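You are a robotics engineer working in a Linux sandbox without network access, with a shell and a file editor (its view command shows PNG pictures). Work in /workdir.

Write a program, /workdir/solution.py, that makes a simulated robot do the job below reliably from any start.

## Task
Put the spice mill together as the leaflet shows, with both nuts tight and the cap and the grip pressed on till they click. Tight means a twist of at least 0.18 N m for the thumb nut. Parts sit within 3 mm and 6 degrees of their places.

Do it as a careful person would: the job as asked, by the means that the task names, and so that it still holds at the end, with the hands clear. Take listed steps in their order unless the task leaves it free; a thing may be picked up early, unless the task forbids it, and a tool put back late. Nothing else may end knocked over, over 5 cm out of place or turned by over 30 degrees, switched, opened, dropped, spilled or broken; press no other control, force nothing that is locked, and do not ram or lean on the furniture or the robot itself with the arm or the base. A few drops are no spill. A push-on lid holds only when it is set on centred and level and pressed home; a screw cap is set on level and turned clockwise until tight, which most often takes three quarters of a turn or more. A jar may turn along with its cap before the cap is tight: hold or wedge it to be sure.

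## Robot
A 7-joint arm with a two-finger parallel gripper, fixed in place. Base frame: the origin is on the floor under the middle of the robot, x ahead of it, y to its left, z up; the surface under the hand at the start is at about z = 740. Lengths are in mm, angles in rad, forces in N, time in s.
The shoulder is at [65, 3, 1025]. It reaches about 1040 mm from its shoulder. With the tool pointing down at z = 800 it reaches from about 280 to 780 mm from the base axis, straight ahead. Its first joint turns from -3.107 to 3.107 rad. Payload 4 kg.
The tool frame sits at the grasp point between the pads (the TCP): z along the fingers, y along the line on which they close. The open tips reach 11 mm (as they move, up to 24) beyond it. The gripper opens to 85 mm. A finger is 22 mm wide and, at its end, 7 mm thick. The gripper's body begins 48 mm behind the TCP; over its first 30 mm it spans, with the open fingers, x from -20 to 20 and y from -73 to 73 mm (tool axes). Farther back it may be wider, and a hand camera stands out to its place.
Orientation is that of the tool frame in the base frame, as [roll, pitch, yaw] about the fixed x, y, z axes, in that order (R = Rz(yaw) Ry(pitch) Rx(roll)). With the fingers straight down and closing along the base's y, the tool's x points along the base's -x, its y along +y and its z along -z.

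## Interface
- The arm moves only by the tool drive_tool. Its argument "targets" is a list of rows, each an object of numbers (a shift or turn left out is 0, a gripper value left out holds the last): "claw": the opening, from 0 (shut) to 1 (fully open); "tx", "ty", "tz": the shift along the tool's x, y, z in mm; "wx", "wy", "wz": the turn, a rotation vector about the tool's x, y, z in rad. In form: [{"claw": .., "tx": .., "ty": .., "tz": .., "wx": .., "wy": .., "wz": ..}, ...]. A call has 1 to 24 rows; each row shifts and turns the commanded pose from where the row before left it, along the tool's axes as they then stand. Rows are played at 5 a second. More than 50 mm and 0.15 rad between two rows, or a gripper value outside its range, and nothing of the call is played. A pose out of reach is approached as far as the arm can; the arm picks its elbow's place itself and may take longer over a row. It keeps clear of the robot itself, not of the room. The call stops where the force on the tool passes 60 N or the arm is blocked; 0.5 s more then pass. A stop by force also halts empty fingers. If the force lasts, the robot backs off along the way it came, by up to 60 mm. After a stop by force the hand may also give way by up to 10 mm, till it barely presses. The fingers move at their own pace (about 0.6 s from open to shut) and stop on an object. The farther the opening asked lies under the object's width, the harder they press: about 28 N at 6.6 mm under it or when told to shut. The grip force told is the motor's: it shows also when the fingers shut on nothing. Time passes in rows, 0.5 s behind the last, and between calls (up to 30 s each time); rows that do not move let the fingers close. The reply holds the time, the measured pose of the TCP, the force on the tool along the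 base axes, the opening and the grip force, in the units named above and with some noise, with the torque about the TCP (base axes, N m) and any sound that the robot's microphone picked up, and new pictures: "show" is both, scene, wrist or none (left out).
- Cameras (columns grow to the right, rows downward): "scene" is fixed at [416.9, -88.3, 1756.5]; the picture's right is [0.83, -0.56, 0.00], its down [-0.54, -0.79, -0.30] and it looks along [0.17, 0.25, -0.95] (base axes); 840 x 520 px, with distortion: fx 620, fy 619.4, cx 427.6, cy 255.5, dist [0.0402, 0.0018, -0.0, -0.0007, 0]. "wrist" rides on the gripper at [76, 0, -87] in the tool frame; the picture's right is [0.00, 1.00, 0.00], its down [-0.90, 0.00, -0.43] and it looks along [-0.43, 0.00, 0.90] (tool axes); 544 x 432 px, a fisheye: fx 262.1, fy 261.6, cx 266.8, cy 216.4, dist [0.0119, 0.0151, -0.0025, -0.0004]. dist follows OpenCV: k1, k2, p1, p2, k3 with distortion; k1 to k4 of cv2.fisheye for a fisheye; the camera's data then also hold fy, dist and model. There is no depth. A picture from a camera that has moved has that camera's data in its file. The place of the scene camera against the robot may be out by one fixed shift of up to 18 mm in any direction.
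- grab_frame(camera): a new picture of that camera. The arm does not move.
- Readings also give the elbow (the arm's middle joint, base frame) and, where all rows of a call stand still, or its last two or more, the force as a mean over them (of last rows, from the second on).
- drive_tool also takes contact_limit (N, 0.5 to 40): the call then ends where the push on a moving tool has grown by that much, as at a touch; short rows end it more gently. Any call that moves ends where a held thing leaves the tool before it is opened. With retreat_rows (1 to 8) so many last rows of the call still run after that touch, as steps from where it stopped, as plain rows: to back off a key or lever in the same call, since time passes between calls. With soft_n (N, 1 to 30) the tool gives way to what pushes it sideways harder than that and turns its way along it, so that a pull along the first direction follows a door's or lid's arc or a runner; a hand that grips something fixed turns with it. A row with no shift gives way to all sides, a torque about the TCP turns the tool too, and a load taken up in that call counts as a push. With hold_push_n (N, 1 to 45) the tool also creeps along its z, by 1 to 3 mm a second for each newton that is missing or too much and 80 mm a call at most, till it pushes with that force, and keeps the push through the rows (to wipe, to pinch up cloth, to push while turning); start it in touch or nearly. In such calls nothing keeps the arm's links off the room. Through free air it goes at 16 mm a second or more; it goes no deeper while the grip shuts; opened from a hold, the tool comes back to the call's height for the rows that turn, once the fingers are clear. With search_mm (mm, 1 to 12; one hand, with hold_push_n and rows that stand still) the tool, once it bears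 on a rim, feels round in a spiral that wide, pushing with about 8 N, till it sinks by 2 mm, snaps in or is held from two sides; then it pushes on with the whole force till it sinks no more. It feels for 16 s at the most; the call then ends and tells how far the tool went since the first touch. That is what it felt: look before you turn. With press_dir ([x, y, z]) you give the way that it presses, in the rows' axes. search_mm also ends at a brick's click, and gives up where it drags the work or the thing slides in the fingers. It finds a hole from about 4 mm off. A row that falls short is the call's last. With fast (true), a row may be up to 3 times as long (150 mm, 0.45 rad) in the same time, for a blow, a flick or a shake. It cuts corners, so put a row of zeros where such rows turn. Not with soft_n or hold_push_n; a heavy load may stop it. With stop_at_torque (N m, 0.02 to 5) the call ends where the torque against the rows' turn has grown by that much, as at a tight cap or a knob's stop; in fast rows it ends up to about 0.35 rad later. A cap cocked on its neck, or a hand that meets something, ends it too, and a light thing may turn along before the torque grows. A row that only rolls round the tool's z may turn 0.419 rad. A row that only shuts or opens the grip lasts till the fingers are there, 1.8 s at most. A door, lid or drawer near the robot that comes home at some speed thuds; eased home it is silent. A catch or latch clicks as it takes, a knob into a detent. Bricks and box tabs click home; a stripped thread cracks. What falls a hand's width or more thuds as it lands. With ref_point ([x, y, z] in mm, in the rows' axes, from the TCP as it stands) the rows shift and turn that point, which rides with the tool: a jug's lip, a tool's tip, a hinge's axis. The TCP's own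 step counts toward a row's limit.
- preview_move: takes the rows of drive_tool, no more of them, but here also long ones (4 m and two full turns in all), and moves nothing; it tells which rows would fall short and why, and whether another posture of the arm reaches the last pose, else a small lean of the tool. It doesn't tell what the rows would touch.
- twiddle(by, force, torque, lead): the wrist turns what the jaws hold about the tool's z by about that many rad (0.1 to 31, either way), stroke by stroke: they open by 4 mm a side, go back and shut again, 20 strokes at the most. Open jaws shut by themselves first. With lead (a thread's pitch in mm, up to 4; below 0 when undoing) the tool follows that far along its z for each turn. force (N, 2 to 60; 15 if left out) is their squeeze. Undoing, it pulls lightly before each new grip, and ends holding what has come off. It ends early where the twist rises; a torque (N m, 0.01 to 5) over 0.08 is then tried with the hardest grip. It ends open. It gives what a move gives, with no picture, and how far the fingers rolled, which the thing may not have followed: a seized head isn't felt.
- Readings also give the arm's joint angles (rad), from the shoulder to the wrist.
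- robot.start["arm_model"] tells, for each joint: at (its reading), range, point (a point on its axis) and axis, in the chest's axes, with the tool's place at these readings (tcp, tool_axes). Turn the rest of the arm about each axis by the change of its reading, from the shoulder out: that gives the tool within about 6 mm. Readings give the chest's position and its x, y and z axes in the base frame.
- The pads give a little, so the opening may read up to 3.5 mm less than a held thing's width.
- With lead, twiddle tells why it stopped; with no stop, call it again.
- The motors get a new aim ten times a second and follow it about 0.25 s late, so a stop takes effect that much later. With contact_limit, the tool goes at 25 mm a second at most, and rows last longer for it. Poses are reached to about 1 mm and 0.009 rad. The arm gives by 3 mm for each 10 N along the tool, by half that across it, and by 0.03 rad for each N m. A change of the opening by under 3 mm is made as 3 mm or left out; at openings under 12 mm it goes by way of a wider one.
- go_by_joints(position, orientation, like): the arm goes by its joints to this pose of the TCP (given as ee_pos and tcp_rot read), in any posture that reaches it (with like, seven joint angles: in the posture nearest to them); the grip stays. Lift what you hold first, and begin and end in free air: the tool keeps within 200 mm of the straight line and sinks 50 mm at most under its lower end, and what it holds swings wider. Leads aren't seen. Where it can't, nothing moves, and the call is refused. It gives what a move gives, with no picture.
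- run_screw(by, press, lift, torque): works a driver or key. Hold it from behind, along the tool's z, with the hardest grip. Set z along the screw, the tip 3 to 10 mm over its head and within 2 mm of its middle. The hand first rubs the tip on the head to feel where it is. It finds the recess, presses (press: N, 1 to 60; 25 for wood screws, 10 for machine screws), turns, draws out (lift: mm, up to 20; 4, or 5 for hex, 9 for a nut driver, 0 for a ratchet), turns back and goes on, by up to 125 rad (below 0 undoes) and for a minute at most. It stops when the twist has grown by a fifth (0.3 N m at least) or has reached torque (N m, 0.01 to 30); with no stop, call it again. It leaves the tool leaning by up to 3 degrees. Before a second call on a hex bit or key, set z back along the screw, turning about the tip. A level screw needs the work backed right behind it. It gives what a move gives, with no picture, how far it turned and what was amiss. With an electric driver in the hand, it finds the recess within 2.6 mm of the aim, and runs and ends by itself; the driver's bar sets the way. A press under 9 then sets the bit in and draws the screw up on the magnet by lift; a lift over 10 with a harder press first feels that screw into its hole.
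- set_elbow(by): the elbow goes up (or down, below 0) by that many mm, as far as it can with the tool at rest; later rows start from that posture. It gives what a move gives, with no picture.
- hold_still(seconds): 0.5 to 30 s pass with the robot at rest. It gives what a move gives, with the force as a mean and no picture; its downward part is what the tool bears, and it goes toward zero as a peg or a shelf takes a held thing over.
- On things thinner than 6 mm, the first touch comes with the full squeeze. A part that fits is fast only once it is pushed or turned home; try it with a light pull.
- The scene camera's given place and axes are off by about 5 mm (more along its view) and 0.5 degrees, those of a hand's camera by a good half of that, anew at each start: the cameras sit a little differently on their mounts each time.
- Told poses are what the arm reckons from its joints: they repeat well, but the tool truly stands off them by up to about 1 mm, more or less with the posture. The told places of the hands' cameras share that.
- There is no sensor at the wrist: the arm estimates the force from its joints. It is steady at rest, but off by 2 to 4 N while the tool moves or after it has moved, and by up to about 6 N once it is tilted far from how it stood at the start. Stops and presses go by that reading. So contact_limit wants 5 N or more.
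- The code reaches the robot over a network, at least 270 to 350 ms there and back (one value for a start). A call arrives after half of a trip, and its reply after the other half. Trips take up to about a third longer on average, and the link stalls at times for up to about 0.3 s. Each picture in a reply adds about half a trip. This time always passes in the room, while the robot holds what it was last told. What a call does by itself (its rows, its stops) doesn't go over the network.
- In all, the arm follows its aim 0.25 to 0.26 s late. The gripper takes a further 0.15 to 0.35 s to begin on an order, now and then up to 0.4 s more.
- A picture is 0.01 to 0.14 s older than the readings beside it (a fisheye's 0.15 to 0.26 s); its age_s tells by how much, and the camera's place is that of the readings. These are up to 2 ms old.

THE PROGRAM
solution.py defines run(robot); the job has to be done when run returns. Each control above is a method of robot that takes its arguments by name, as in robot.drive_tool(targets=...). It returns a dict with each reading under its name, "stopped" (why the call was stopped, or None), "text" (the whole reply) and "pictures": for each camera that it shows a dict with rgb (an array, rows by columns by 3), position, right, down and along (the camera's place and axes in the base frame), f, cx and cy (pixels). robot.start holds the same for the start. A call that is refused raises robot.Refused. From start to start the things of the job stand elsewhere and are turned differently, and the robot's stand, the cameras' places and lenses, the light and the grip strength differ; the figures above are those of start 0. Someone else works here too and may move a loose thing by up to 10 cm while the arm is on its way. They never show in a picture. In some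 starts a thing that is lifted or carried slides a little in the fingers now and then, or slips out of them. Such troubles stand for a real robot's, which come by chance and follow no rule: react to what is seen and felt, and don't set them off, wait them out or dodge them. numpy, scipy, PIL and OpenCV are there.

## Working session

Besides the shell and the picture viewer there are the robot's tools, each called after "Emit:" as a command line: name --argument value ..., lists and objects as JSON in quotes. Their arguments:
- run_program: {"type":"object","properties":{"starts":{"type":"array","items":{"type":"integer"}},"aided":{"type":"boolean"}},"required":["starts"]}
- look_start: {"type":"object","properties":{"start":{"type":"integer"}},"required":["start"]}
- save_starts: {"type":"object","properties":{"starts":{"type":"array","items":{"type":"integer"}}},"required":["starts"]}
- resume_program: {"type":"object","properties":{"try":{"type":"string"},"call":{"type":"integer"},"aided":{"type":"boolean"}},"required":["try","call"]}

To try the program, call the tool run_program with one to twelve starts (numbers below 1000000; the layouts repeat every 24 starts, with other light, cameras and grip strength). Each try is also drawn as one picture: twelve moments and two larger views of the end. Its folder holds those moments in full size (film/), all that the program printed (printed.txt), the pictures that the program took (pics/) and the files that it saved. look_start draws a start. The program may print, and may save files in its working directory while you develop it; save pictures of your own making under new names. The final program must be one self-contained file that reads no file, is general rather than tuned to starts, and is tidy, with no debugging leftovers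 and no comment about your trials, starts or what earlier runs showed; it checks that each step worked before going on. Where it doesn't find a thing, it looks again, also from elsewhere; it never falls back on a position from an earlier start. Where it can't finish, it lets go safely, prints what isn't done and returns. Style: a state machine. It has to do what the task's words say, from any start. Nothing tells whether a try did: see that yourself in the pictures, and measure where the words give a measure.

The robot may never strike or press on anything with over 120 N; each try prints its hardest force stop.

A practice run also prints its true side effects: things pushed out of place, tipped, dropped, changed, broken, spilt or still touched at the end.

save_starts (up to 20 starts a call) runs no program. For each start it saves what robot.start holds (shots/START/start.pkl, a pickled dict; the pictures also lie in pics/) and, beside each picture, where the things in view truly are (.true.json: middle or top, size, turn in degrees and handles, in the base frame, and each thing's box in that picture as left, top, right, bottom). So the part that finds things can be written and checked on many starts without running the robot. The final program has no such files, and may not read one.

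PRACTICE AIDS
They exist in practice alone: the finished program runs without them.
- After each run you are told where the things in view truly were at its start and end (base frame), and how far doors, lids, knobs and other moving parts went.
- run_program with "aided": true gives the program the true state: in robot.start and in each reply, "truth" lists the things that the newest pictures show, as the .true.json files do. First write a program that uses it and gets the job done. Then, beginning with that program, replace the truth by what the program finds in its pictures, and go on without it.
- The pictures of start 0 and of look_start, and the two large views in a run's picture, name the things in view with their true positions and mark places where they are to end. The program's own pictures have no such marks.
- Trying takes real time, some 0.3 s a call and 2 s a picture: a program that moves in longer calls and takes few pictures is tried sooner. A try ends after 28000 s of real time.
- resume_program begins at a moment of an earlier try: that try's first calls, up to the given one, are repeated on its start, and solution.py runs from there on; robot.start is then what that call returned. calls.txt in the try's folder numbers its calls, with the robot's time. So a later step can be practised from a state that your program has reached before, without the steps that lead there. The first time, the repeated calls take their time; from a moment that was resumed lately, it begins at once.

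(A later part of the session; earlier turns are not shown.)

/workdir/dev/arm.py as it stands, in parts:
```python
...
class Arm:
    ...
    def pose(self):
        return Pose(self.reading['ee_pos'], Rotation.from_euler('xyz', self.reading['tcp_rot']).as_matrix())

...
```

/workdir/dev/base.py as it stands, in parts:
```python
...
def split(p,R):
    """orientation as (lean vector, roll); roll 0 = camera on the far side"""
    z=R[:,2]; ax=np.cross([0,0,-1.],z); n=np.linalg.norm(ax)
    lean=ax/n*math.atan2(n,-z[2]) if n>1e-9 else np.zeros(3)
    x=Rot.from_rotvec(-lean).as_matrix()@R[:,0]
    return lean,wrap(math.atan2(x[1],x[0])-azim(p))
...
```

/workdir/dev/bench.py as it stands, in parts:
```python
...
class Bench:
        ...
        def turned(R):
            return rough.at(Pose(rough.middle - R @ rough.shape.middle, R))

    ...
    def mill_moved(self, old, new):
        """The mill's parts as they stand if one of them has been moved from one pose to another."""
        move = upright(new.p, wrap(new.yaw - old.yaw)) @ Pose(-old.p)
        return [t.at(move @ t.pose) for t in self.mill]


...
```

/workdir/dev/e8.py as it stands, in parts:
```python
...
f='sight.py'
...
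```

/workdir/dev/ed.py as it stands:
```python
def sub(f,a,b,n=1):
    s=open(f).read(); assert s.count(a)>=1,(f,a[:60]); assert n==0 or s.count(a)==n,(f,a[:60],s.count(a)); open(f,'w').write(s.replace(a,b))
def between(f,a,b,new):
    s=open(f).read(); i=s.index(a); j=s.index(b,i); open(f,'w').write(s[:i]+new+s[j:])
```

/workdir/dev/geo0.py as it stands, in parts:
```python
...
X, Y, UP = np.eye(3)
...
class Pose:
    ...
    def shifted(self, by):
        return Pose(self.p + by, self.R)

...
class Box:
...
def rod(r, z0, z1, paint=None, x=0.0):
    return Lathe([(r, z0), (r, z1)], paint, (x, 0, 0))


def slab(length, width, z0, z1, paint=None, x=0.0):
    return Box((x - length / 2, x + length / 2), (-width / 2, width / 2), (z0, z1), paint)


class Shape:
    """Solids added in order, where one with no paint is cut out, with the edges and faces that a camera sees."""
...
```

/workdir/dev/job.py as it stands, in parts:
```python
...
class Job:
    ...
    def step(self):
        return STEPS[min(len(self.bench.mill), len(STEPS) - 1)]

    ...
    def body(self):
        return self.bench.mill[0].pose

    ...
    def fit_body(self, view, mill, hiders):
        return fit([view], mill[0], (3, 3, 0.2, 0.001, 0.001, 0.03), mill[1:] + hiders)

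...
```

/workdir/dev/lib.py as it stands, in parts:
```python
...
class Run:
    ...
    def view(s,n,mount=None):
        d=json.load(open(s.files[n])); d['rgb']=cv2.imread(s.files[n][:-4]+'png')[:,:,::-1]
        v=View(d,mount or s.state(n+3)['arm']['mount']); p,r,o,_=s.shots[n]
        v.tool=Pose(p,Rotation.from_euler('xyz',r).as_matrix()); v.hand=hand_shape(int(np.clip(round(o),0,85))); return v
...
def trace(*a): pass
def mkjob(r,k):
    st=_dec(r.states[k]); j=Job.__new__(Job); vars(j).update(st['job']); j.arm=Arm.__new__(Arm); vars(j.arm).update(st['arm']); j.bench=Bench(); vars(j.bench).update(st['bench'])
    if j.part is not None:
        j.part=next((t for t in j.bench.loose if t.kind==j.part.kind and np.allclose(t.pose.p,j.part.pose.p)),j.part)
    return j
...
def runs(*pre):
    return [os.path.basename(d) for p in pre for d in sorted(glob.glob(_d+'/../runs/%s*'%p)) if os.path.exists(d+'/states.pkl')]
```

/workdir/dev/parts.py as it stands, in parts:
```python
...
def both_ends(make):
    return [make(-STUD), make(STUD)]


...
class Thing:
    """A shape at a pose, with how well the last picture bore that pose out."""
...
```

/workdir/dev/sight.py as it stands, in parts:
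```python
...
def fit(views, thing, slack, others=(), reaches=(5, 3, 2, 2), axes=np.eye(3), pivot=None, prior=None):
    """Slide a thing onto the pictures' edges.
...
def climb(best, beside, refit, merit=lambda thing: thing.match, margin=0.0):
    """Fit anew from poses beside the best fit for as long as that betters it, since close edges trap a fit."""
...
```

View /workdir/dev/m1.png

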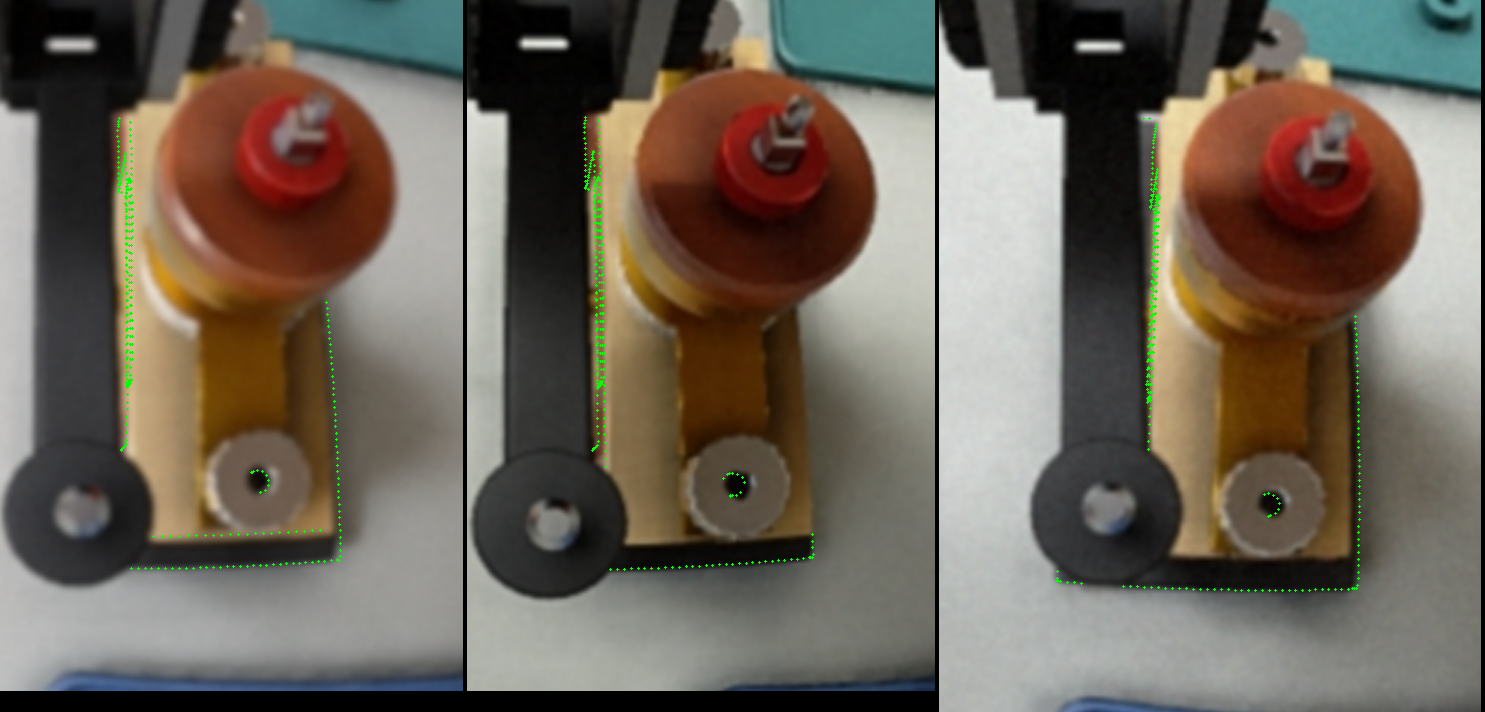

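```bash
cd /workdir/dev; cat parts.py; sed -n 150,345p sight.py
```

```text
# ---------------------------------------------------------------- the things

STUD = 68.0
CRANK = 75.0
TRAY_FLOOR = 4.6


def both_ends(make):
    return [make(-STUD), make(STUD)]


def tray(paint):
    return Shape([slab(238.5, 268.5, 0, 12, paint), slab(230, 260, TRAY_FLOOR, 12)], gap=5)


SHAPES = {
    'body': Shape([slab(189.4, 109.2, 1.5, 13.5, 'black'), slab(163.8, 57.9, 13.5, 69.7, 'brown'),
                   slab(60.3, 40, 49.7, 69.7), Box((-52.25, 52.25), (-29, 23), (13.5, 49.7)),
                   Box((-34, 34), (-29.5, -28.9), (53.5, 65.5), 'brass'),
                   *both_ends(lambda x: rod(2.9, 69.7, 103.3, 'steel', x)),
                   *both_ends(lambda x: rod(5, 0, 1.5, 'black', x)),
                   slab(60.3, 13.8, 53, 58.3, 'steel'), rod(9, 58.3, 67.6, 'steel'), rod(5.1, 58.3, 67.6)], gap=2.5),
    'drawer': Shape([slab(101.6, 50.3, 0, 34, 'wood'), slab(92.3, 41, 4, 34),
                     Lathe([(3, 0), (3, 8.9), (8.75, 8.9), (8.75, 18.4)], 'brass', (0, -25.15, 19.8), (0, -1, 0))]),
    'deck': Shape([slab(164.2, 58.2, 0, 11.9, 'wood'), rod(20.9, 0, 11.9),
                   *both_ends(lambda x: rod(8.8, 11.9, 21.7, 'brass', x)),
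                   *both_ends(lambda x: rod(3.55, 0, 21.7, None, x))]),
    'ring': Shape([Lathe([(20, 0), (20, 10), (27, 10), (27, 20)], 'white'), rod(16.1, 0, 20)], gap=1.5),
    'spindle': Shape([rod(4.5, 0, 13.7, 'steel'), Lathe([(12.6, 13.7), (12.6, 21.7), (6.9, 36.2)], 'white'),
                      rod(4.9, 36.2, 100, 'steel'), slab(7.2, 7.2, 100, 109, 'steel'),
                      Lathe([(2.85, 109), (2.85, 117), (1.6, 120)], 'steel')], gap=1.5),
    'hopper': Shape([slab(161.7, 24.1, 0, 3.7, 'brass'),
                     Lathe([(26.9, 0), (26.9, 3.7), (20.7, 3.7), (28.95, 26.6), (28.95, 44)], 'brass'),
                     Lathe([(17.7, 0), (26.2, 26.6), (26.2, 44)]), *both_ends(lambda x: rod(3.65, 0, 3.7, None, x)),
                     slab(53, 4.8, 35, 40.5, 'brass'), rod(8.6, 32, 40.5, 'brass'), rod(5.5, 32, 40.5)], gap=1.5),
    'nut': Shape([Lathe([(8, 0), (8, 4.5), (12.65, 4.5), (12.65, 14.5)], 'steel'), rod(3.6, 0, 14.5)], gap=1.2),
    'cover': Shape([Lathe([(29, 0), (29, 7.9), (27, 10)], 'brown'), rod(5.45, 0, 10)], gap=1.5),
    'collar': Shape([rod(11.9, 0, 9.7, 'red'), rod(5.6, 0, 9.7)], gap=1.2),
    'arm': Shape([slab(21.8, 21.8, 0, 9.7, 'black'), Box((10.9, CRANK), (-5.75, 5.75), (0, 8.9), 'black'),
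                  rod(9.95, 0, 9.7, 'black', CRANK), slab(8.2, 8.2, 0, 9.7),
                  Lathe([(2.9, 9.7), (2.9, 19), (1.75, 22)], 'steel', (CRANK, 0, 0))], gap=1.5),
    'cap': Shape([Lathe([(8.95, 0), (8.95, 12.9), (5, 17)], 'brass'), rod(3.2, 0, 12)], gap=1.0),
    'grip': Shape([Lathe([(10, 0), (10, 12), (14, 18.5), (14, 28.7), (9, 33.7)], 'wood'), rod(3.2, 0, 13)], gap=1.2),
    'socket': Shape([rod(10, 0, 13.4, 'teal'), rod(5, 0, 13.4)]),
    'teal tray': tray('teal'),
    'blue tray': tray('blue'),
}

# How often a thing repeats in one turn about its upright axis; 0 for a round one.
REPEATS = {'body': 1, 'drawer': 1, 'arm': 1, 'deck': 2, 'hopper': 2, 'spindle': 4, 'teal tray': 2, 'blue tray': 2}

# The ways in which a thing can rest on a flat top, as turns in degrees about its x and y.
RESTS = {
    'drawer': [(0, 0), (-90, 0), (180, 0)],
    'deck': [(0, 0), (180, 0)],
    'ring': [(0, 0), (180, 0), (0, 90)],
    'spindle': [(0, 0), (0, 95)],
    'hopper': [(0, 0), (180, 0)],
    'nut': [(0, 0), (180, 0), (0, 90)],
    'cover': [(0, 0), (180, 0), (0, 90)],
    'collar': [(0, 0), (0, 90)],
    'arm': [(0, 0), (90, 0), (-90, 0), (180, 9)],
    'cap': [(0, 0), (0, 90), (180, 0)],
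    'grip': [(0, 78), (0, 90), (0, 0), (180, 0)],
}


def rests(kind):
    return [turn([0, math.radians(b), 0]) @ turn([math.radians(a), 0, 0]) for a, b in RESTS.get(kind, [(0, 0)])]


class Thing:
    """A shape at a pose, with how well the last picture bore that pose out."""

    def __init__(self, kind, pose, match=0.0):
        self.kind, self.shape, self.pose, self.match = kind, SHAPES[kind], pose, match

    def at(self, pose):
        return Thing(self.kind, pose)

    @property
    def middle(self):
        return self.pose(self.shape.middle)

    def points(self):
        return self.pose(np.vstack([self.shape.edge_points, self.shape.skin_points[::3]]))

    def holds(self, P):
        return self.shape.inside(self.pose.inv()(P))

    def overlaps(self, other):
        return other.holds(self.pose(self.shape.skin_points - 1.5 * self.shape.skin_normals)).mean() > 0.04

    def touches(self, other):
        """Whether it stands on the other thing, or nearly."""
        return any(other.holds(self.points - UP * drop).any() for drop in (2, 5, 8))


def resting(kind, R, middle, floor):
    """A thing turned by R, its middle over the given spot and its lowest point on the floor."""
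    shape = SHAPES[kind]
    p = np.asarray(middle, float)[:2] - (R @ shape.middle)[:2]
    return Thing(kind, Pose([*p, floor - (shape.edge_points @ R[2]).min()], R))


# ---------------------------------------------------------------- the hand's bulk

def tip_reach(opening):
    """How far the fingertips stand beyond the TCP."""
    return math.sqrt(57 ** 2 - (opening / 2 - 5.5) ** 2) - 32.6


@functools.lru_cache(None)
def hand_shape(opening):
    half, tip = opening / 2, tip_reach(opening)
    swung = 0.8 * (1 - opening / 85)
    knuckle = np.array([30.6 + 31.7 * math.cos(swung - 0.12), -83.5 + 31.7 * math.sin(swung - 0.12)])
    halves = [(11, half, half + 7.3, tip - 38, tip), (8, half + 7, half + 14, tip - 38, tip - 6),
              (14, half, half + 17, tip - 52, tip - 38), (14, half + 10, half + 31, tip - 57, tip - 45),
              (20, 0, 38, -80, -48), (40, 0, 44, -145, -78), (47, 0, 47, -350, -145)]
    for width, a, b in ((19.5, np.array([13.2, -77.5]), np.array([half + 8.3, tip - 52])),
                        (13.5, knuckle, np.array([half + 25.7, tip - 51]))):
        for y, z in np.linspace(a, b, 6):
            halves.append((width, y - 6.5, y + 6.5, z - 6, z + 6))
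    lo = [(-w, y, z0) for w, y0, y1, z0, _ in halves for y in (y0, -y1)]
    hi = [(w, y, z1) for w, y0, y1, _, z1 in halves for y in (y1, -y0)]
    return Boxes(lo + [(40, -26, -130), (40, -50, -215)], hi + [(106, 26, -67), (100, 50, -140)])
    """How much of a thing the hand, the other things and the picture's frame leave in view."""
    faces = thing.shape.template(thing.pose.inv()(view.place.p))[2]
    return view.shows(thing.pose(faces), others).mean() if len(faces) else 0.0


def misfit(view, pose, P, T, reach):
    """For edge points: their places, pixels moved per millimetre, offsets to the picture's edges, weights."""
    W = pose(P)
    uv, normal = view.across(W, T @ pose.R.T)
    offset, clear = view.find_edges(uv, normal, reach)
    gain = np.stack([np.einsum('ij,ij->i', view.pixels(W + 0.01 * e) - uv, normal) / 0.01 for e in np.eye(3)], 1)
    return W, gain, offset, 0.6 * clear / (1 + (offset / (0.3 * reach)) ** 2) ** 2


def paint_match(view, thing, others):
    """How well a picture shows a thing's paints where its faces should be, from 0 to 1."""
    F, paints = thing.shape.faces(thing.pose.inv()(view.place.p))
    seen = view.shows(thing.pose(F), others)
    if not seen.any():
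        return 0.0
    uv, paints = view.pixels(thing.pose(F[seen])), paints[seen]
    likeness = [sample(view.paints[p], uv[paints == p]) for p in set(paints)]
    worst = min([a.mean() for a in likeness if len(a) >= 4], default=1.0)
    return float(ramp(np.concatenate(likeness).mean(), 0.1, 0.65) * ramp(worst, -0.2, 0.25))


def edge_support(view, thing, others):
    """A thing's edges in a picture: their pixels, their normals, and how well the picture bears each out."""
    P, T = seen_edges(view, thing, others)
    if len(P) < 20:
        return np.zeros((0, 2)), np.zeros((0, 2)), np.zeros(0)
    uv, normal = view.across(thing.pose(P), T @ thing.pose.R.T)
    offset, clear = view.find_edges(uv, normal, 2)
    return uv, normal, np.sqrt(clear) * np.exp(-0.5 * (offset / 0.7) ** 2)


def rate(view, thing, others=()):
    """How well a picture bears out a thing's pose, from 0 to 1, mainly by its edges."""
    support = edge_support(view, thing, others)[2]
    return float(support.mean() * (0.7 + 0.3 * paint_match(view, thing, others))) if len(support) else 0.0


def fit(views, thing, slack, others=(), reaches=(5, 3, 2, 2), axes=np.eye(3), pivot=None, prior=None):
    """Slide a thing onto the pictures' edges.

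    `slack` tells how far it may stray from `prior`: three shifts and three turns about `pivot`, along `axes`.
    """
    prior = prior or thing.pose
    anchor = thing.shape.middle if pivot is None else prior.inv()(pivot)
    basis = np.kron(np.eye(2), axes)
    stiffness = basis @ np.diag(1 / np.square(slack)) @ basis.T
    pose, edges = thing.pose, None
    for k, reach in enumerate(reaches):
        if k % 2 == 0:
            edges = [seen_edges(view, thing.at(pose), others) for view in views]
        for _ in range(2):
            H = stiffness.copy()
            g = -stiffness @ np.r_[pose(anchor) - prior(anchor), turn_of(pose.R @ prior.R.T)]
            for view, (P, T) in zip(views, edges):
                if len(P):
                    W, gain, offset, weight = misfit(view, pose, P, T, reach)
                    J = np.c_[gain, np.cross(W - pose(anchor), gain)]
                    H += J.T @ (J * weight[:, None])
                    g += J.T @ (weight * offset)
            x = np.linalg.solve(H, g)
            pose = pose.turned(x[3:], pose(anchor)).shifted(x[:3])
    found = thing.at(pose)
    found.match = float(np.mean([rate(view, found, others) for view in views]))
    return found


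def fit_mount(views, thing, others):
    """Fit the wrist camera's true place on its mount together with a thing that the views show from all sides."""
    stiffness = 1 / np.square([3, 3, 5, 0.008, 0.008, 0.008, 20, 20, 0.01, 0.0001, 0.0001, 0.5])
    mount, pose, guesses = Pose(), thing.pose, []
    for view in views:
        view.place = view.told
        seeds = [slide(view, thing.at(pose.shifted(view.told.R[:, 2] * d)), 9)[1] for d in (-9, -4.5, 0, 4.5, 9)]
        fits = [fit([view], seed, (3, 3, 3, 0.005, 0.005, 0.03), others) for seed in seeds]
        guesses.append(max(fits, key=lambda t: t.match))
    for number, reach in enumerate((4, 4, 3, 3, 2, 2)):
        H = np.diag(stiffness)
        g = -stiffness * np.r_[mount.p, turn_of(mount.R), pose.p - thing.pose.p, turn_of(pose.R @ thing.pose.R.T)]
        for view, guess in zip(views, guesses):
            P, T = seen_edges(view, thing.at(pose), others)
            W, gain, offset, weight = misfit(view, pose, P, T, reach)
            if number == 0:
                offset, weight = np.sum(gain * (guess.pose(P) - W), axis=1), np.full(len(P), guess.match ** 4)
            own = gain @ view.place.R
            J = np.c_[-own, -np.cross(view.place.inv()(W), own), gain, np.cross(W - pose.p, gain)]
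            H += J.T @ (J * weight[:, None]) / 4
            g += J.T @ (weight * offset) / 4
        x = np.linalg.solve(H, g)
        mount, pose = mount @ Pose(x[:3], turn(x[3:6])), pose.turned(x[9:]).shifted(x[6:9])
        for view in views:
            view.place = view.told @ mount
    return mount, Thing(thing.kind, pose, np.mean([rate(view, thing.at(pose), others) for view in views]))


def fit_outline(view, tray):
    """Slide a tray to where its paint ends along its rim, whose many close edges would mislead a fit by edges."""
    paint, size = view.paints[tray.shape.skin_paints[0]], tray.shape.hi
    sides = [(level(k * math.pi / 2), along) for k in range(4) for along in spread(-0.9, 0.9, 0.03)]
    outward = np.array([out for out, _ in sides])
    rim = size * np.array([out + along * np.cross(UP, out) + UP for out, along in sides])

    def moved(x):
        return upright(tray.pose.p + (x[0], x[1], 0), tray.pose.yaw + x[2] / size[1])

    def mismatch(x):
        inner, outer = (moved(x)(rim + by * outward) for by in (-2, 2))
        contrast = sample(paint, view.pixels(inner)) - sample(paint, view.pixels(outer))
        return -np.mean(contrast * view.shows(outer))

    best = minimize(mismatch, np.zeros(3), method='Nelder-Mead',
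                    options={'initial_simplex': 4 * np.eye(4, 3), 'xatol': 0.1, 'fatol': 1e-3})
    return Thing(tray.kind, moved(best.x), -best.fun)


def faces_right_way(views, body):
    """Whether the body's front is where its pose says: the label there is yellower than the wood beside it."""
    def yellowness(view, P):
        red, green, blue = sample(view.rgb, view.pixels(P)).T
        return np.median((green - blue) / (red - blue + 12))

    def evidence(pose):
        label, wood = (pose([(side * x, -29.5, z) for side in (-1, 1) for x in xs for z in (56, 58, 60, 62)])
                       for xs in (range(1, 31, 2), range(42, 72, 2)))
        total = 0.0
        for view in views:
            facing = unit(label.mean(0) - view.place.p) @ pose.R[:, 1]
            seen = [P[view.shows(P)] for P in (label, wood)]
            if facing > 0.1 and all(map(len, seen)):
                total += facing * (yellowness(view, seen[0]) - yellowness(view, seen[1]) - 0.14)
        return total

    return evidence(body.pose) > evidence(body.pose.turned(UP * math.pi))


def shrink_for(view, thing):
    return next((s for s in (1, 1.5, 2, 3, 4) if thing.shape.radius * view.scale(thing.middle) / s < 30), 6)


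def scores(view, thing, shrink, n):
    """How well a thing suits the picture, made smaller by `shrink`, at each shift by up to n pixels."""
    P, T, F, paints = thing.shape.template(thing.pose.inv()(view.place.p))
    uv, normal = view.across(thing.pose(P), T @ thing.pose.R.T)
    layers = np.r_[np.round(np.arctan2(normal[:, 1], normal[:, 0]) * 8 / math.pi).astype(int) % 8,
                   [8 + list(view.paints).index(p) for p in paints]].astype(int)
    weights = np.r_[np.full(len(P), 0.6 / len(P)), np.full(len(F), 0.4 / max(len(F), 1))]
    uv = np.round((np.vstack([uv, view.pixels(thing.pose(F))]) + 0.5) / shrink - 0.5).astype(int)
    windows = np.lib.stride_tricks.sliding_window_view(view.maps(shrink), (2 * n + 1, 2 * n + 1), axis=(1, 2))
    columns, rows = (np.clip(uv[:, k] + BORDER - n, 0, windows.shape[2 - k] - 1) for k in (0, 1))
    return np.tensordot(weights.astype(np.float32), windows[layers, rows, columns], 1)


def slide(view, thing, span):
    """Shift a thing by up to `span` over the table to where it suits the picture best: (score, thing)."""
    shrink = shrink_for(view, thing)
    gain = (view.pixels(thing.middle + np.eye(3)[:2]) - view.pixels(thing.middle)).T / shrink
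    n = min(int(span * np.abs(gain).max()) + 1, BORDER // 2 - 1)
    score = scores(view, thing, shrink, n)
    row, column = np.unravel_index(score.argmax(), score.shape)
    shift = np.r_[np.linalg.solve(gain, [column - n, row - n]), 0]
    return float(score.max()), thing.at(thing.pose.shifted(shift))


CUBE = np.array(list(itertools.product(np.linspace(-1, 1, 15), repeat=3)))


def float_about(views, thing, span, floor, blur=1):
    """Shift a thing by up to `span` any way above the floor to where it suits all pictures best: (score, thing)."""
    shifts, total = CUBE * span, 0.0
    shifts[:, 2] = np.maximum(shifts[:, 2], floor - thing.pose(thing.shape.edge_points)[:, 2].min())
    for view in views:
        shrink = shrink_for(view, thing) * blur
        moves = shifts @ (view.pixels(thing.middle + np.eye(3)) - view.pixels(thing.middle)) / shrink
        n = min(int(np.abs(moves).max()) + 1, BORDER // 2 - 1)
        total = total + sample(scores(view, thing, shrink, n), moves + n)
    return float(total.max()) / len(views), thing.at(thing.pose.shifted(shifts[total.argmax()]))


def headings(view, thing, around=math.pi):
    """The thing turned about the vertical in steps that its template can tell apart."""
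    flat = abs(thing.pose.R[2, 2]) > 0.99
    repeats = REPEATS.get(thing.kind, 0) if flat else 1
    if repeats == 0:
        return [thing]
    step = 3.0 * shrink_for(view, thing) / (thing.shape.radius * view.scale(thing.middle))
    limit = min(around, math.pi / repeats)
    return [thing.at(thing.pose.turned(UP * a, thing.middle)) for a in spread(-limit, limit, min(step, 0.25))]


def climb(best, beside, refit, merit=lambda thing: thing.match, margin=0.0):
    """Fit anew from poses beside the best fit for as long as that betters it, since close edges trap a fit."""
    for _ in range(4):
```

```bash
cd /workdir/dev; sed -n '/^class Shape/,/^class Boxes/p' geo0.py; sed -n 128,150p sight.py
```

```text
class Shape:
    """Solids added in order, where one with no paint is cut out, with the edges and faces that a camera sees."""

    def __init__(self, solids, gap=2.0):
        self.solids, self.gap, self.templates = solids, gap, {}
        self.lo = np.min([s.lo for s in solids if s.paint], 0)
        self.hi = np.max([s.hi for s in solids if s.paint], 0)
        self.middle = (self.lo + self.hi) / 2
        self.radius = np.linalg.norm(self.hi - self.lo) / 2
        P, T = (np.vstack(a) for a in zip(*(s.creases(gap) for s in solids)))
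        U = unit(np.cross(T, [0.3, 0.5, 0.81]))
        a = spread(0, 2 * math.pi, 0.13)[:, None, None]
        filled = self.inside(P + 0.2 * (np.cos(a) * U + np.sin(a) * np.cross(T, U))).mean(0)
        keep = (filled > 0.05) & (filled < 0.95) & (abs(filled - 0.5) > 0.07)
        self.edge_points, self.edge_tangents = P[keep], T[keep]
        skins = [s.skin(1.5 * gap) for s in solids]
        P = np.vstack([P for P, _ in skins])
        N = np.vstack([N if s.paint else -N for s, (_, N) in zip(solids, skins)])
        paints = np.concatenate([[s.paint or solids[0].paint] * len(P) for s, (P, _) in zip(solids, skins)])
        keep = self.inside(P - 0.2 * N) & ~self.inside(P + 0.2 * N)
        self.skin_points, self.skin_normals, self.skin_paints = P[keep], N[keep], paints[keep]

    def inside(self, P, margin=0.0):
        flat = P.reshape(-1, 3)
        result = np.zeros(len(flat), bool)
        near = np.flatnonzero(np.all((flat > self.lo + margin) & (flat < self.hi - margin), axis=1))
        if len(near):
            Q, hit = flat[near], np.zeros(len(near), bool)
            for s in self.solids:
                hit = hit | s.inside(Q, margin) if s.paint else hit & ~s.inside(Q, -margin)
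            result[near] = hit
        return result.reshape(P.shape[:-1])

    def hides(self, P, eye, margin=0.25):
        """Which points lie behind this shape as seen from the eye."""
        ray = unit(eye - P) + 1e-9
        a, b = (self.lo - P) / ray, (self.hi - P) / ray
        first, last = np.maximum(np.minimum(a, b).max(1), 0.3), np.maximum(a, b).min(1)
        crossing = np.flatnonzero(last > first)
        hidden = np.zeros(len(P), bool)
        if len(crossing):
            first, last = first[crossing, None], last[crossing, None]
            steps = int(np.clip((last - first).max() / 1.5, 8, 36))
            s = first + (last - first) * spread(0, 1, 1 / steps) ** 1.5
            hidden[crossing] = self.inside(P[crossing, None] + s[..., None] * ray[crossing, None], margin).any(1)
        return hidden

    def edges(self, eye):
        """Points and tangents of the edges that an eye sees."""
        P, T, N = (np.vstack(a) for a in zip(*(s.outline(eye, self.gap) for s in self.solids if s.paint)))
        keep = self.inside(P - 0.2 * N) & ~self.inside(P + 0.2 * N)
        P, T = np.vstack([self.edge_points, P[keep]]), np.vstack([self.edge_tangents, T[keep]])
        seen = ~self.hides(P, eye)
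        return P[seen], T[seen]

    def faces(self, eye, most=150):
        """Surface points that an eye sees, with their paints."""
        facing = np.einsum('ij,ij->i', unit(eye - self.skin_points), self.skin_normals)
        index = np.flatnonzero(facing > 0.3)
        index = index[np.linspace(0, len(index) - 1, min(len(index), most)).astype(int)]
        index = index[~self.hides(self.skin_points[index], eye)]
        return self.skin_points[index], self.skin_paints[index]

    def template(self, eye):
        """A thinned-out copy of edges() and faces(), shared among nearby eyes."""
        away = eye - self.middle
        key = tuple(np.round(unit(away) * 8).astype(int)) + (round(3 * math.log(np.linalg.norm(away))),)
        if key not in self.templates:
            P, T = self.edges(eye)
            index = np.linspace(0, len(P) - 1, min(len(P), 140)).astype(int)
            self.templates[key] = (P[index], T[index], *self.faces(eye, 70))
        return self.templates[key]


class Boxes:
        """The eight edge maps and then the paint maps, of the picture made smaller by `shrink`."""
        if shrink not in self.levels:
            def small(image):
                return cv2.resize(image, None, fx=1 / shrink, fy=1 / shrink, interpolation=cv2.INTER_AREA)
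            maps = np.concatenate([edge_maps(small(self.rgb)), [small(m) for m in self.paints.values()]])
            self.levels[shrink] = np.pad(maps.astype(np.float32), ((0, 0), (BORDER, BORDER), (BORDER, BORDER)))
        return self.levels[shrink]

    def scale(self, p):
        """Pixels to the millimetre at a point."""
        return self.focal[0] / np.linalg.norm(p - self.place.p)


# ---------------------------------------------------------------- fitting shapes to pictures

def seen_edges(view, thing, others):
    P, T = thing.shape.edges(thing.pose.inv()(view.place.p))
    seen = view.shows(thing.pose(P), others)
    return P[seen], T[seen]


def share_shown(view, thing, others):
    """How much of a thing the hand, the other things and the picture's frame leave in view."""
```

```bash
cd /workdir/dev; cat > t51.py <<'E'
from lib import *
import sys,re,collections
from multiprocessing import Pool
def one(name):
    out=[]
    r=Run(name); ks=list(r.states)
    P=np.array([np.array(m.split(),float) for m in re.findall(r'\] mill \[(.*?)\]',open(r.dir+'/trace.txt').read())]); med=np.median(P[-12:],0)
    for i,k in enumerate(ks[:-1]):
        if k[1] not in('AIM','CHECK','FINISH'): continue
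        j=mkjob(r,k)
        if len(j.bench.mill)<6 or abs(np.linalg.det(j.body.R)-1)>1e-2: continue
        ns=[n for n in r.files if k[0]<=n<=ks[i+1][0]]
        if not ns: continue
        v=r.view(max(ns)); j2=mkjob(r,ks[i+1])
        if k[1]=='AIM':
            if j2.held is None: continue
            hid=[Thing(j.step.kind,v.tool@j2.held)]
        elif k[1]=='CHECK': hid=[Thing(j.step.kind,j.seat)]
        else: hid=[]
        b=j.bench; f=j.fit_body(v,b.mill,hid)
        deck=b.mill[2]; g=fit([v],deck,(3,3,0.2,0.001,0.001,0.03),[t for t in b.mill if t is not deck]+hid)
        gb=b.mill_moved(deck.pose,g.pose)[0]
        out.append((k[1],j.step.kind,f.match,np.linalg.norm((f.pose.p-med)[:2]),g.match,np.linalg.norm((gb.pose.p-med)[:2]),abs(math.degrees(f.pose.yaw-j.body.yaw)),abs(math.degrees(gb.pose.yaw-j.body.yaw))))
    return out
if __name__=='__main__':
    rows=[x for o in Pool(2).map(one,runs(*sys.argv[1:])) for x in o]
    D=collections.defaultdict(list)
    for x in rows: D[x[:2]].append(x[2:])
    for k,a in D.items():
        a=np.array(a); print('%-6s %-7s n=%2d body m %.2f min %.2f err %.2f max %.2f yaw %.1f | deck m %.2f min %.2f err %.2f max %.2f yaw %.1f'%(*k,len(a),a[:,0].mean(),a[:,0].min(),a[:,1].mean(),a[:,1].max(),a[:,4].max(),a[:,2].mean(),a[:,2].min(),a[:,3].mean(),a[:,3].max(),a[:,5].max()))
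E
time python t51.py 029 030 031
```

```text
AIM    nut     n=52 body m 0.81 min 0.65 err 0.79 max 1.87 yaw 0.3 | deck m 0.78 min 0.37 err 0.98 max 2.73 yaw 0.9
CHECK  nut     n=48 body m 0.80 min 0.58 err 0.72 max 2.19 yaw 1.1 | deck m 0.79 min 0.42 err 0.87 max 2.21 yaw 1.1
AIM    cover   n=24 body m 0.82 min 0.73 err 0.47 max 1.64 yaw 0.5 | deck m 0.81 min 0.74 err 0.76 max 1.79 yaw 1.1
CHECK  cover   n=24 body m 0.78 min 0.70 err 0.40 max 1.69 yaw 0.4 | deck m 0.75 min 0.50 err 0.71 max 1.98 yaw 0.9
AIM    collar  n=28 body m 0.86 min 0.76 err 0.41 max 2.04 yaw 0.3 | deck m 0.83 min 0.70 err 0.62 max 1.79 yaw 0.9
CHECK  collar  n=24 body m 0.78 min 0.71 err 0.31 max 1.55 yaw 0.3 | deck m 0.74 min 0.44 err 0.62 max 1.67 yaw 0.7
AIM    arm     n=36 body m 0.70 min 0.30 err 0.57 max 2.08 yaw 0.5 | deck m 0.74 min 0.55 err 0.80 max 1.69 yaw 0.7
CHECK  arm     n=24 body m 0.90 min 0.77 err 0.97 max 1.69 yaw 1.4 | deck m 0.85 min 0.69 err 1.00 max 2.53 yaw 1.0
AIM    cap     n=23 body m 0.85 min 0.74 err 0.31 max 0.72 yaw 0.2 | deck m 0.82 min 0.73 err 0.64 max 1.84 yaw 0.9
CHECK  cap     n=23 body m 0.79 min 0.67 err 0.22 max 0.64 yaw 0.3 | deck m 0.74 min 0.52 err 0.61 max 1.67 yaw 0.7
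AIM    grip    n=23 body m 0.86 min 0.75 err 0.38 max 1.14 yaw 0.3 | deck m 0.77 min 0.44 err 0.66 max 1.79 yaw 0.7
CHECK  grip    n=23 body m 0.84 min 0.74 err 0.25 max 0.72 yaw 0.2 | deck m 0.68 min 0.53 err 0.60 max 1.48 yaw 0.5
real	0m34.977s
user	1m4.534s
sys	0m1.703s
```

```bash
cd /workdir/dev; cat > e3.py <<'E'
from ed import *
between('parts.py',"SHAPES = {","    'drawer': Shape(","""def deck(z):
    return [slab(164.2, 58.2, z, z + 11.9, 'wood'), rod(20.9, z, z + 11.9),
            *both_ends(lambda x: rod(8.8, z + 11.9, z + 21.7, 'brass', x)),
            *both_ends(lambda x: rod(3.55, z, z + 21.7, None, x))]


BODY = [slab(189.4, 109.2, 1.5, 13.5, 'black'), slab(163.8, 57.9, 13.5, 69.7, 'brown'),
        slab(60.3, 40, 49.7, 69.7), Box((-52.25, 52.25), (-29, 23), (13.5, 49.7)),
        Box((-34, 34), (-29.5, -28.9), (53.5, 65.5), 'brass'),
        *both_ends(lambda x: rod(2.9, 69.7, 103.3, 'steel', x)), *both_ends(lambda x: rod(5, 0, 1.5, 'black', x)),
        slab(60.3, 13.8, 53, 58.3, 'steel'), rod(9, 58.3, 67.6, 'steel'), rod(5.1, 58.3, 67.6)]
SHAPES = {
    'body': Shape(BODY, gap=2.5),
    'body with deck': Shape(deck(69.8) + BODY, gap=2.5),
""")
between('parts.py',"    'deck': Shape([slab(164.2","    'ring': Shape(","    'deck': Shape(deck(0)),\n")
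E
python e3.py; cat > t52.py <<'E'
from lib import *
import sys,re,collections
from multiprocessing import Pool
def one(name):
    out=[]
    r=Run(name); ks=list(r.states)
    P=np.array([np.array(m.split(),float) for m in re.findall(r'\] mill \[(.*?)\]',open(r.dir+'/trace.txt').read())]); med=np.median(P[-12:],0)
    for i,k in enumerate(ks[:-1]):
        if k[1] not in('AIM','CHECK','FINISH'): continue
        j=mkjob(r,k)
        if len(j.bench.mill)<3 or abs(np.linalg.det(j.body.R)-1)>1e-2: continue
        ns=[n for n in r.files if k[0]<=n<=ks[i+1][0]]
        if not ns: continue
        v=r.view(max(ns)); j2=mkjob(r,ks[i+1])
        if k[1]=='AIM':
            if j2.held is None: continue
            hid=[Thing(j.step.kind,v.tool@j2.held)]
        elif k[1]=='CHECK': hid=[Thing(j.step.kind,j.seat)]
        else: hid=[]
        b=j.bench; f=j.fit_body(v,b.mill,hid)
        def refit(p):
            m=b.mill_moved(j.body,p); return fit([v],Thing('body with deck',m[0].pose),(3,3,0.2,0.001,0.001,0.03),m[1:2]+m[3:]+hid)
        g=refit(j.body)
        def beside(t): return [t.pose.shifted(t.pose.R@d) for d in [(x,0,0) for x in(-6,-3,3,6)]+[(0,y,0) for y in(-6,-3,3,6)]]+[t.pose.turned(UP*a) for a in(-0.05,0.05)]
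        if g.match<0.66:
            h=climb(g,beside,refit,margin=0.05)
            print(name,max(ns),k[1],j.step.kind,'body %.2f'%f.match,(f.pose.p-med)[:2],'both %.2f'%g.match,(g.pose.p-med)[:2],'climbed %.2f %s'%(h.match,(h.pose.p-med)[:2]) if h is not g else '',flush=True)
        out.append((k[1],j.step.kind,f.match,np.linalg.norm((f.pose.p-med)[:2]),g.match,np.linalg.norm((g.pose.p-med)[:2]),abs(math.degrees(f.pose.yaw-j.body.yaw)),abs(math.degrees(g.pose.yaw-j.body.yaw))))
    return out
if __name__=='__main__':
    rows=[x for o in Pool(2).map(one,runs(*sys.argv[1:])) for x in o]
    D=collections.defaultdict(list)
    for x in rows: D[x[:2]].append(x[2:])
    for k,a in D.items():
        a=np.array(a); print('%-6s %-7s n=%2d body m %.2f min %.2f err %.2f max %.2f yaw %.1f | both m %.2f min %.2f err %.2f max %.2f yaw %.1f'%(*k,len(a),a[:,0].mean(),a[:,0].min(),a[:,1].mean(),a[:,1].max(),a[:,4].max(),a[:,2].mean(),a[:,2].min(),a[:,3].mean(),a[:,3].max(),a[:,5].max()))
E
time python t52.py 029 030 031
```

```text
029_start236 57 AIM ring body 0.65 [-1.1   0.26] both 0.65 [-0.47  0.42] 
029_start239 87 CHECK ring body 0.71 [-0.54  0.14] both 0.66 [-0.11  0.15] 
029_start236 64 CHECK ring body 0.70 [-1.45  0.28] both 0.65 [-1.   0.4] 
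029_start236 127 AIM nut body 0.85 [-0.73  0.4 ] both 0.63 [-0.5   0.43] 
029_start240 59 AIM ring body 0.61 [0.18 0.41] both 0.58 [0.56 0.18] 
029_start240 66 CHECK ring body 0.67 [-0.62  0.09] both 0.63 [-0.03  0.08] 
029_start240 82 CHECK spindle body 0.82 [-0.64  0.17] both 0.63 [-0.27  0.23] 
029_start240 132 AIM nut body 0.70 [-0.3   0.35] both 0.64 [-0.27  0.34] 
029_start238 56 AIM ring body 0.65 [-0.87 -0.16] both 0.63 [-0.51 -0.2 ] 
029_start240 181 AIM arm body 0.64 [-0.71  0.23] both 0.64 [-0.52  0.01] 
029_start238 119 CHECK nut body 0.77 [-1.19 -0.58] both 0.64 [-0.92 -0.41] 
029_start241 96 CHECK hopper body 0.63 [ 0.12 -0.26] both 0.60 [ 0.28 -0.23] 
029_start241 119 CHECK nut body 0.58 [-0.22 -0.31] both 0.52 [-0.07 -0.12] 
029_start242 56 AIM ring body 0.68 [-0.39  0.5 ] both 0.62 [-0.14  0.59] 
029_start242 63 CHECK ring body 0.69 [-0.96  0.58] both 0.63 [-0.63  0.43] 
030_start245 57 AIM ring body 0.63 [-2.15 -0.67] both 0.62 [-1.86 -0.69] 
030_start245 63 CHECK ring body 0.65 [-2.32 -0.78] both 0.64 [-1.92 -0.85] 
030_start245 140 CHECK nut body 0.63 [-0.69 -0.13] both 0.65 [-0.56  0.14] 
029_start243 58 AIM ring body 0.65 [-0.29  0.16] both 0.65 [-0.06 -0.3 ] 
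029_start243 65 CHECK ring body 0.67 [-0.6   0.17] both 0.65 [-0.39  0.01] 
029_start243 81 CHECK spindle body 0.78 [-0.34  0.14] both 0.64 [ 0.18 -0.07] 
030_start246 56 AIM ring body 0.67 [-0.54  0.4 ] both 0.64 [-0.16  0.14] 
029_start243 169 CHECK collar body 0.74 [0.18 0.01] both 0.66 [-0.1  0.2] 
030_start246 228 AIM arm body 0.73 [-1.21  1.03] both 0.65 [-1.21  0.89] 
030_start244 61 AIM ring body 0.67 [ 0.02 -0.66] both 0.64 [-0. -1.] 
030_start244 68 CHECK ring body 0.65 [-0.71 -0.47] both 0.62 [-0.64 -0.6 ] 
030_start247 59 AIM ring body 0.66 [-0.57 -0.01] both 0.65 [-0.57 -0.51] 
030_start244 84 CHECK spindle body 0.75 [-0.42 -0.4 ] both 0.65 [-0.08 -0.56] 
030_start247 65 CHECK ring body 0.69 [-0.97 -0.25] both 0.65 [-0.89 -0.46] 
030_start244 133 AIM nut body 0.66 [-0.11 -0.06] both 0.59 [ 0.08 -0.25] 
030_start248 64 CHECK ring body 0.68 [-1.16 -0.54] both 0.63 [-0.96 -0.44] 
030_start248 193 AIM arm body 0.55 [ 0.28 -0.48] both 0.62 [ 0.33 -0.57] 
030_start249 57 AIM ring body 0.69 [-1.38  1.06] both 0.64 [-1.05  0.86] 
031_start252 57 AIM ring body 0.68 [0.41 0.54] both 0.65 [0.8  0.84] 
030_start249 65 CHECK ring body 0.74 [-1.68  1.4 ] both 0.55 [-1.88  1.25] 
031_start252 63 CHECK ring body 0.70 [0.31 0.46] both 0.63 [0.88 0.6 ] 
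030_start249 72 AIM spindle body 0.78 [-0.79  0.63] both 0.62 [-1.87  0.68] 
031_start252 130 AIM nut body 0.76 [0.72 0.89] both 0.65 [0.81 0.98] 
031_start252 181 AIM arm body 0.70 [-0.4   0.57] both 0.66 [-0.42  0.66] 
030_start250 59 AIM ring body 0.48 [-0.83 -4.44] both 0.46 [-0.88 -4.61] climbed 0.69 [-0.81  0.44]
031_start253 64 CHECK ring body 0.72 [ 0.75 -0.43] both 0.64 [ 0.74 -0.38] 
030_start250 67 CHECK ring body 0.48 [-1.05 -4.31] both 0.44 [-1.54 -4.32] climbed 0.62 [-1.32 -0.11]
030_start250 78 AIM ring body 0.51 [-0.71 -4.27] both 0.44 [-1.25 -4.05] climbed 0.63 [-1.19  0.31]
031_start254 58 AIM ring body 0.60 [-1.22  0.61] both 0.63 [-1.26  1.1 ] 
030_start250 86 CHECK ring body 0.50 [-0.48 -3.88] both 0.47 [-0.62 -4.03] climbed 0.68 [-0.65 -0.17]
031_start254 66 CHECK ring body 0.66 [-1.61  0.85] both 0.51 [-1.87  0.48] 
031_start254 73 AIM spindle body 0.71 [-0.81  0.9 ] both 0.49 [-1.49  0.56] 
030_start250 98 AIM spindle body 0.59 [-0.3  -3.97] both 0.56 [-0.4  -3.76] climbed 0.74 [-0.32 -0.45]
031_start254 85 CHECK spindle body 0.73 [-1.12  0.52] both 0.53 [-1.19  0.33] 
031_start254 93 AIM hopper body 0.80 [-0.58  0.59] both 0.63 [-1.12 -0.26] 
031_start254 100 CHECK hopper body 0.81 [-1.18  0.31] both 0.61 [-1.14  0.2 ] 
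031_start254 110 AIM nut body 0.67 [-1.22  0.85] both 0.65 [-1.53  0.26] 
031_start257 59 AIM ring body 0.66 [0.15 0.7 ] both 0.60 [0.79 0.19] 
031_start257 66 CHECK ring body 0.70 [-0.18  0.61] both 0.61 [0.33 0.68] 
031_start257 73 AIM spindle body 0.79 [0.16 0.4 ] both 0.63 [ 0.4  -0.13] 
031_start254 179 AIM arm body 0.30 [-2.08  0.05] both 0.38 [-1.22 -0.62] climbed 0.57 [-4.68 -1.18]
031_start257 82 CHECK spindle body 0.84 [-0.17  0.52] both 0.66 [0.22 0.14] 
031_start254 241 AIM grip body 0.76 [-0.46  0.62] both 0.64 [-0.59  0.56] 
031_start257 108 AIM nut body 0.85 [0.23 0.37] both 0.65 [0.31 0.35] 
031_start255 58 AIM ring body 0.62 [-0.24  0.43] both 0.62 [0.37 0.89] 
031_start257 122 CHECK nut body 0.82 [-0.25  0.65] both 0.63 [0.09 0.29] 
031_start255 65 CHECK ring body 0.70 [-0.3  -0.05] both 0.59 [-0.1   0.24] 
031_start255 127 AIM nut body 0.83 [-0.21  0.62] both 0.63 [-0.12  0.73] 
031_start258 71 AIM ring body 0.71 [-0.14  0.69] both 0.61 [-0.64  0.84] 
031_start258 78 CHECK ring body 0.69 [-0.81  0.19] both 0.66 [-0.96  0.27] 
031_start256 69 AIM ring body 0.63 [-0.49  0.36] both 0.65 [0.13 0.28] 
031_start256 76 CHECK ring body 0.71 [-0.76  0.46] both 0.66 [-0.4   0.38] 
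031_start259 66 CHECK ring body 0.66 [-0.32 -0.27] both 0.63 [0.1  0.44] 
AIM    ring    n=25 body m 0.64 min 0.48 err 1.21 max 4.52 yaw 0.2 | both m 0.63 min 0.44 err 1.23 max 4.69 yaw 0.6
CHECK  ring    n=25 body m 0.68 min 0.48 err 1.34 max 4.44 yaw 0.2 | both m 0.62 min 0.44 err 1.23 max 4.58 yaw 0.3
AIM    spindle n=24 body m 0.74 min 0.59 err 0.92 max 3.98 yaw 0.2 | both m 0.68 min 0.49 err 1.01 max 3.78 yaw 0.2
CHECK  spindle n=24 body m 0.79 min 0.72 err 0.97 max 2.31 yaw 0.2 | both m 0.70 min 0.53 err 0.87 max 2.02 yaw 0.4
AIM    hopper  n=24 body m 0.84 min 0.73 err 0.66 max 2.04 yaw 0.2 | both m 0.76 min 0.63 err 0.74 max 1.41 yaw 0.3
CHECK  hopper  n=24 body m 0.79 min 0.63 err 0.79 max 2.03 yaw 0.2 | both m 0.74 min 0.60 err 0.76 max 1.83 yaw 0.3
AIM    nut     n=52 body m 0.81 min 0.65 err 0.79 max 1.87 yaw 0.3 | both m 0.73 min 0.59 err 0.77 max 1.85 yaw 0.5
CHECK  nut     n=48 body m 0.80 min 0.58 err 0.72 max 2.19 yaw 1.1 | both m 0.74 min 0.52 err 0.63 max 1.88 yaw 1.0
AIM    cover   n=24 body m 0.82 min 0.73 err 0.47 max 1.64 yaw 0.5 | both m 0.78 min 0.67 err 0.58 max 1.70 yaw 0.6
CHECK  cover   n=24 body m 0.78 min 0.70 err 0.40 max 1.69 yaw 0.4 | both m 0.74 min 0.67 err 0.43 max 1.52 yaw 0.6
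AIM    collar  n=28 body m 0.86 min 0.76 err 0.41 max 2.04 yaw 0.3 | both m 0.80 min 0.71 err 0.53 max 1.85 yaw 0.4
CHECK  collar  n=24 body m 0.78 min 0.71 err 0.31 max 1.55 yaw 0.3 | both m 0.74 min 0.66 err 0.34 max 1.42 yaw 0.2
AIM    arm     n=36 body m 0.70 min 0.30 err 0.57 max 2.08 yaw 0.5 | both m 0.70 min 0.38 err 0.52 max 1.51 yaw 0.8
CHECK  arm     n=24 body m 0.90 min 0.77 err 0.97 max 1.69 yaw 1.4 | both m 0.83 min 0.76 err 0.87 max 1.72 yaw 1.4
AIM    cap     n=23 body m 0.85 min 0.74 err 0.31 max 0.72 yaw 0.2 | both m 0.81 min 0.71 err 0.45 max 0.75 yaw 0.2
CHECK  cap     n=23 body m 0.79 min 0.67 err 0.22 max 0.64 yaw 0.3 | both m 0.75 min 0.66 err 0.34 max 0.77 yaw 0.3
AIM    grip    n=23 body m 0.86 min 0.75 err 0.38 max 1.14 yaw 0.3 | both m 0.80 min 0.64 err 0.48 max 1.26 yaw 0.4
CHECK  grip    n=23 body m 0.84 min 0.74 err 0.25 max 0.72 yaw 0.2 | both m 0.77 min 0.73 err 0.28 max 0.80 yaw 0.2
real	2m14.754s
user	4m19.673s
sys	0m2.560s
```

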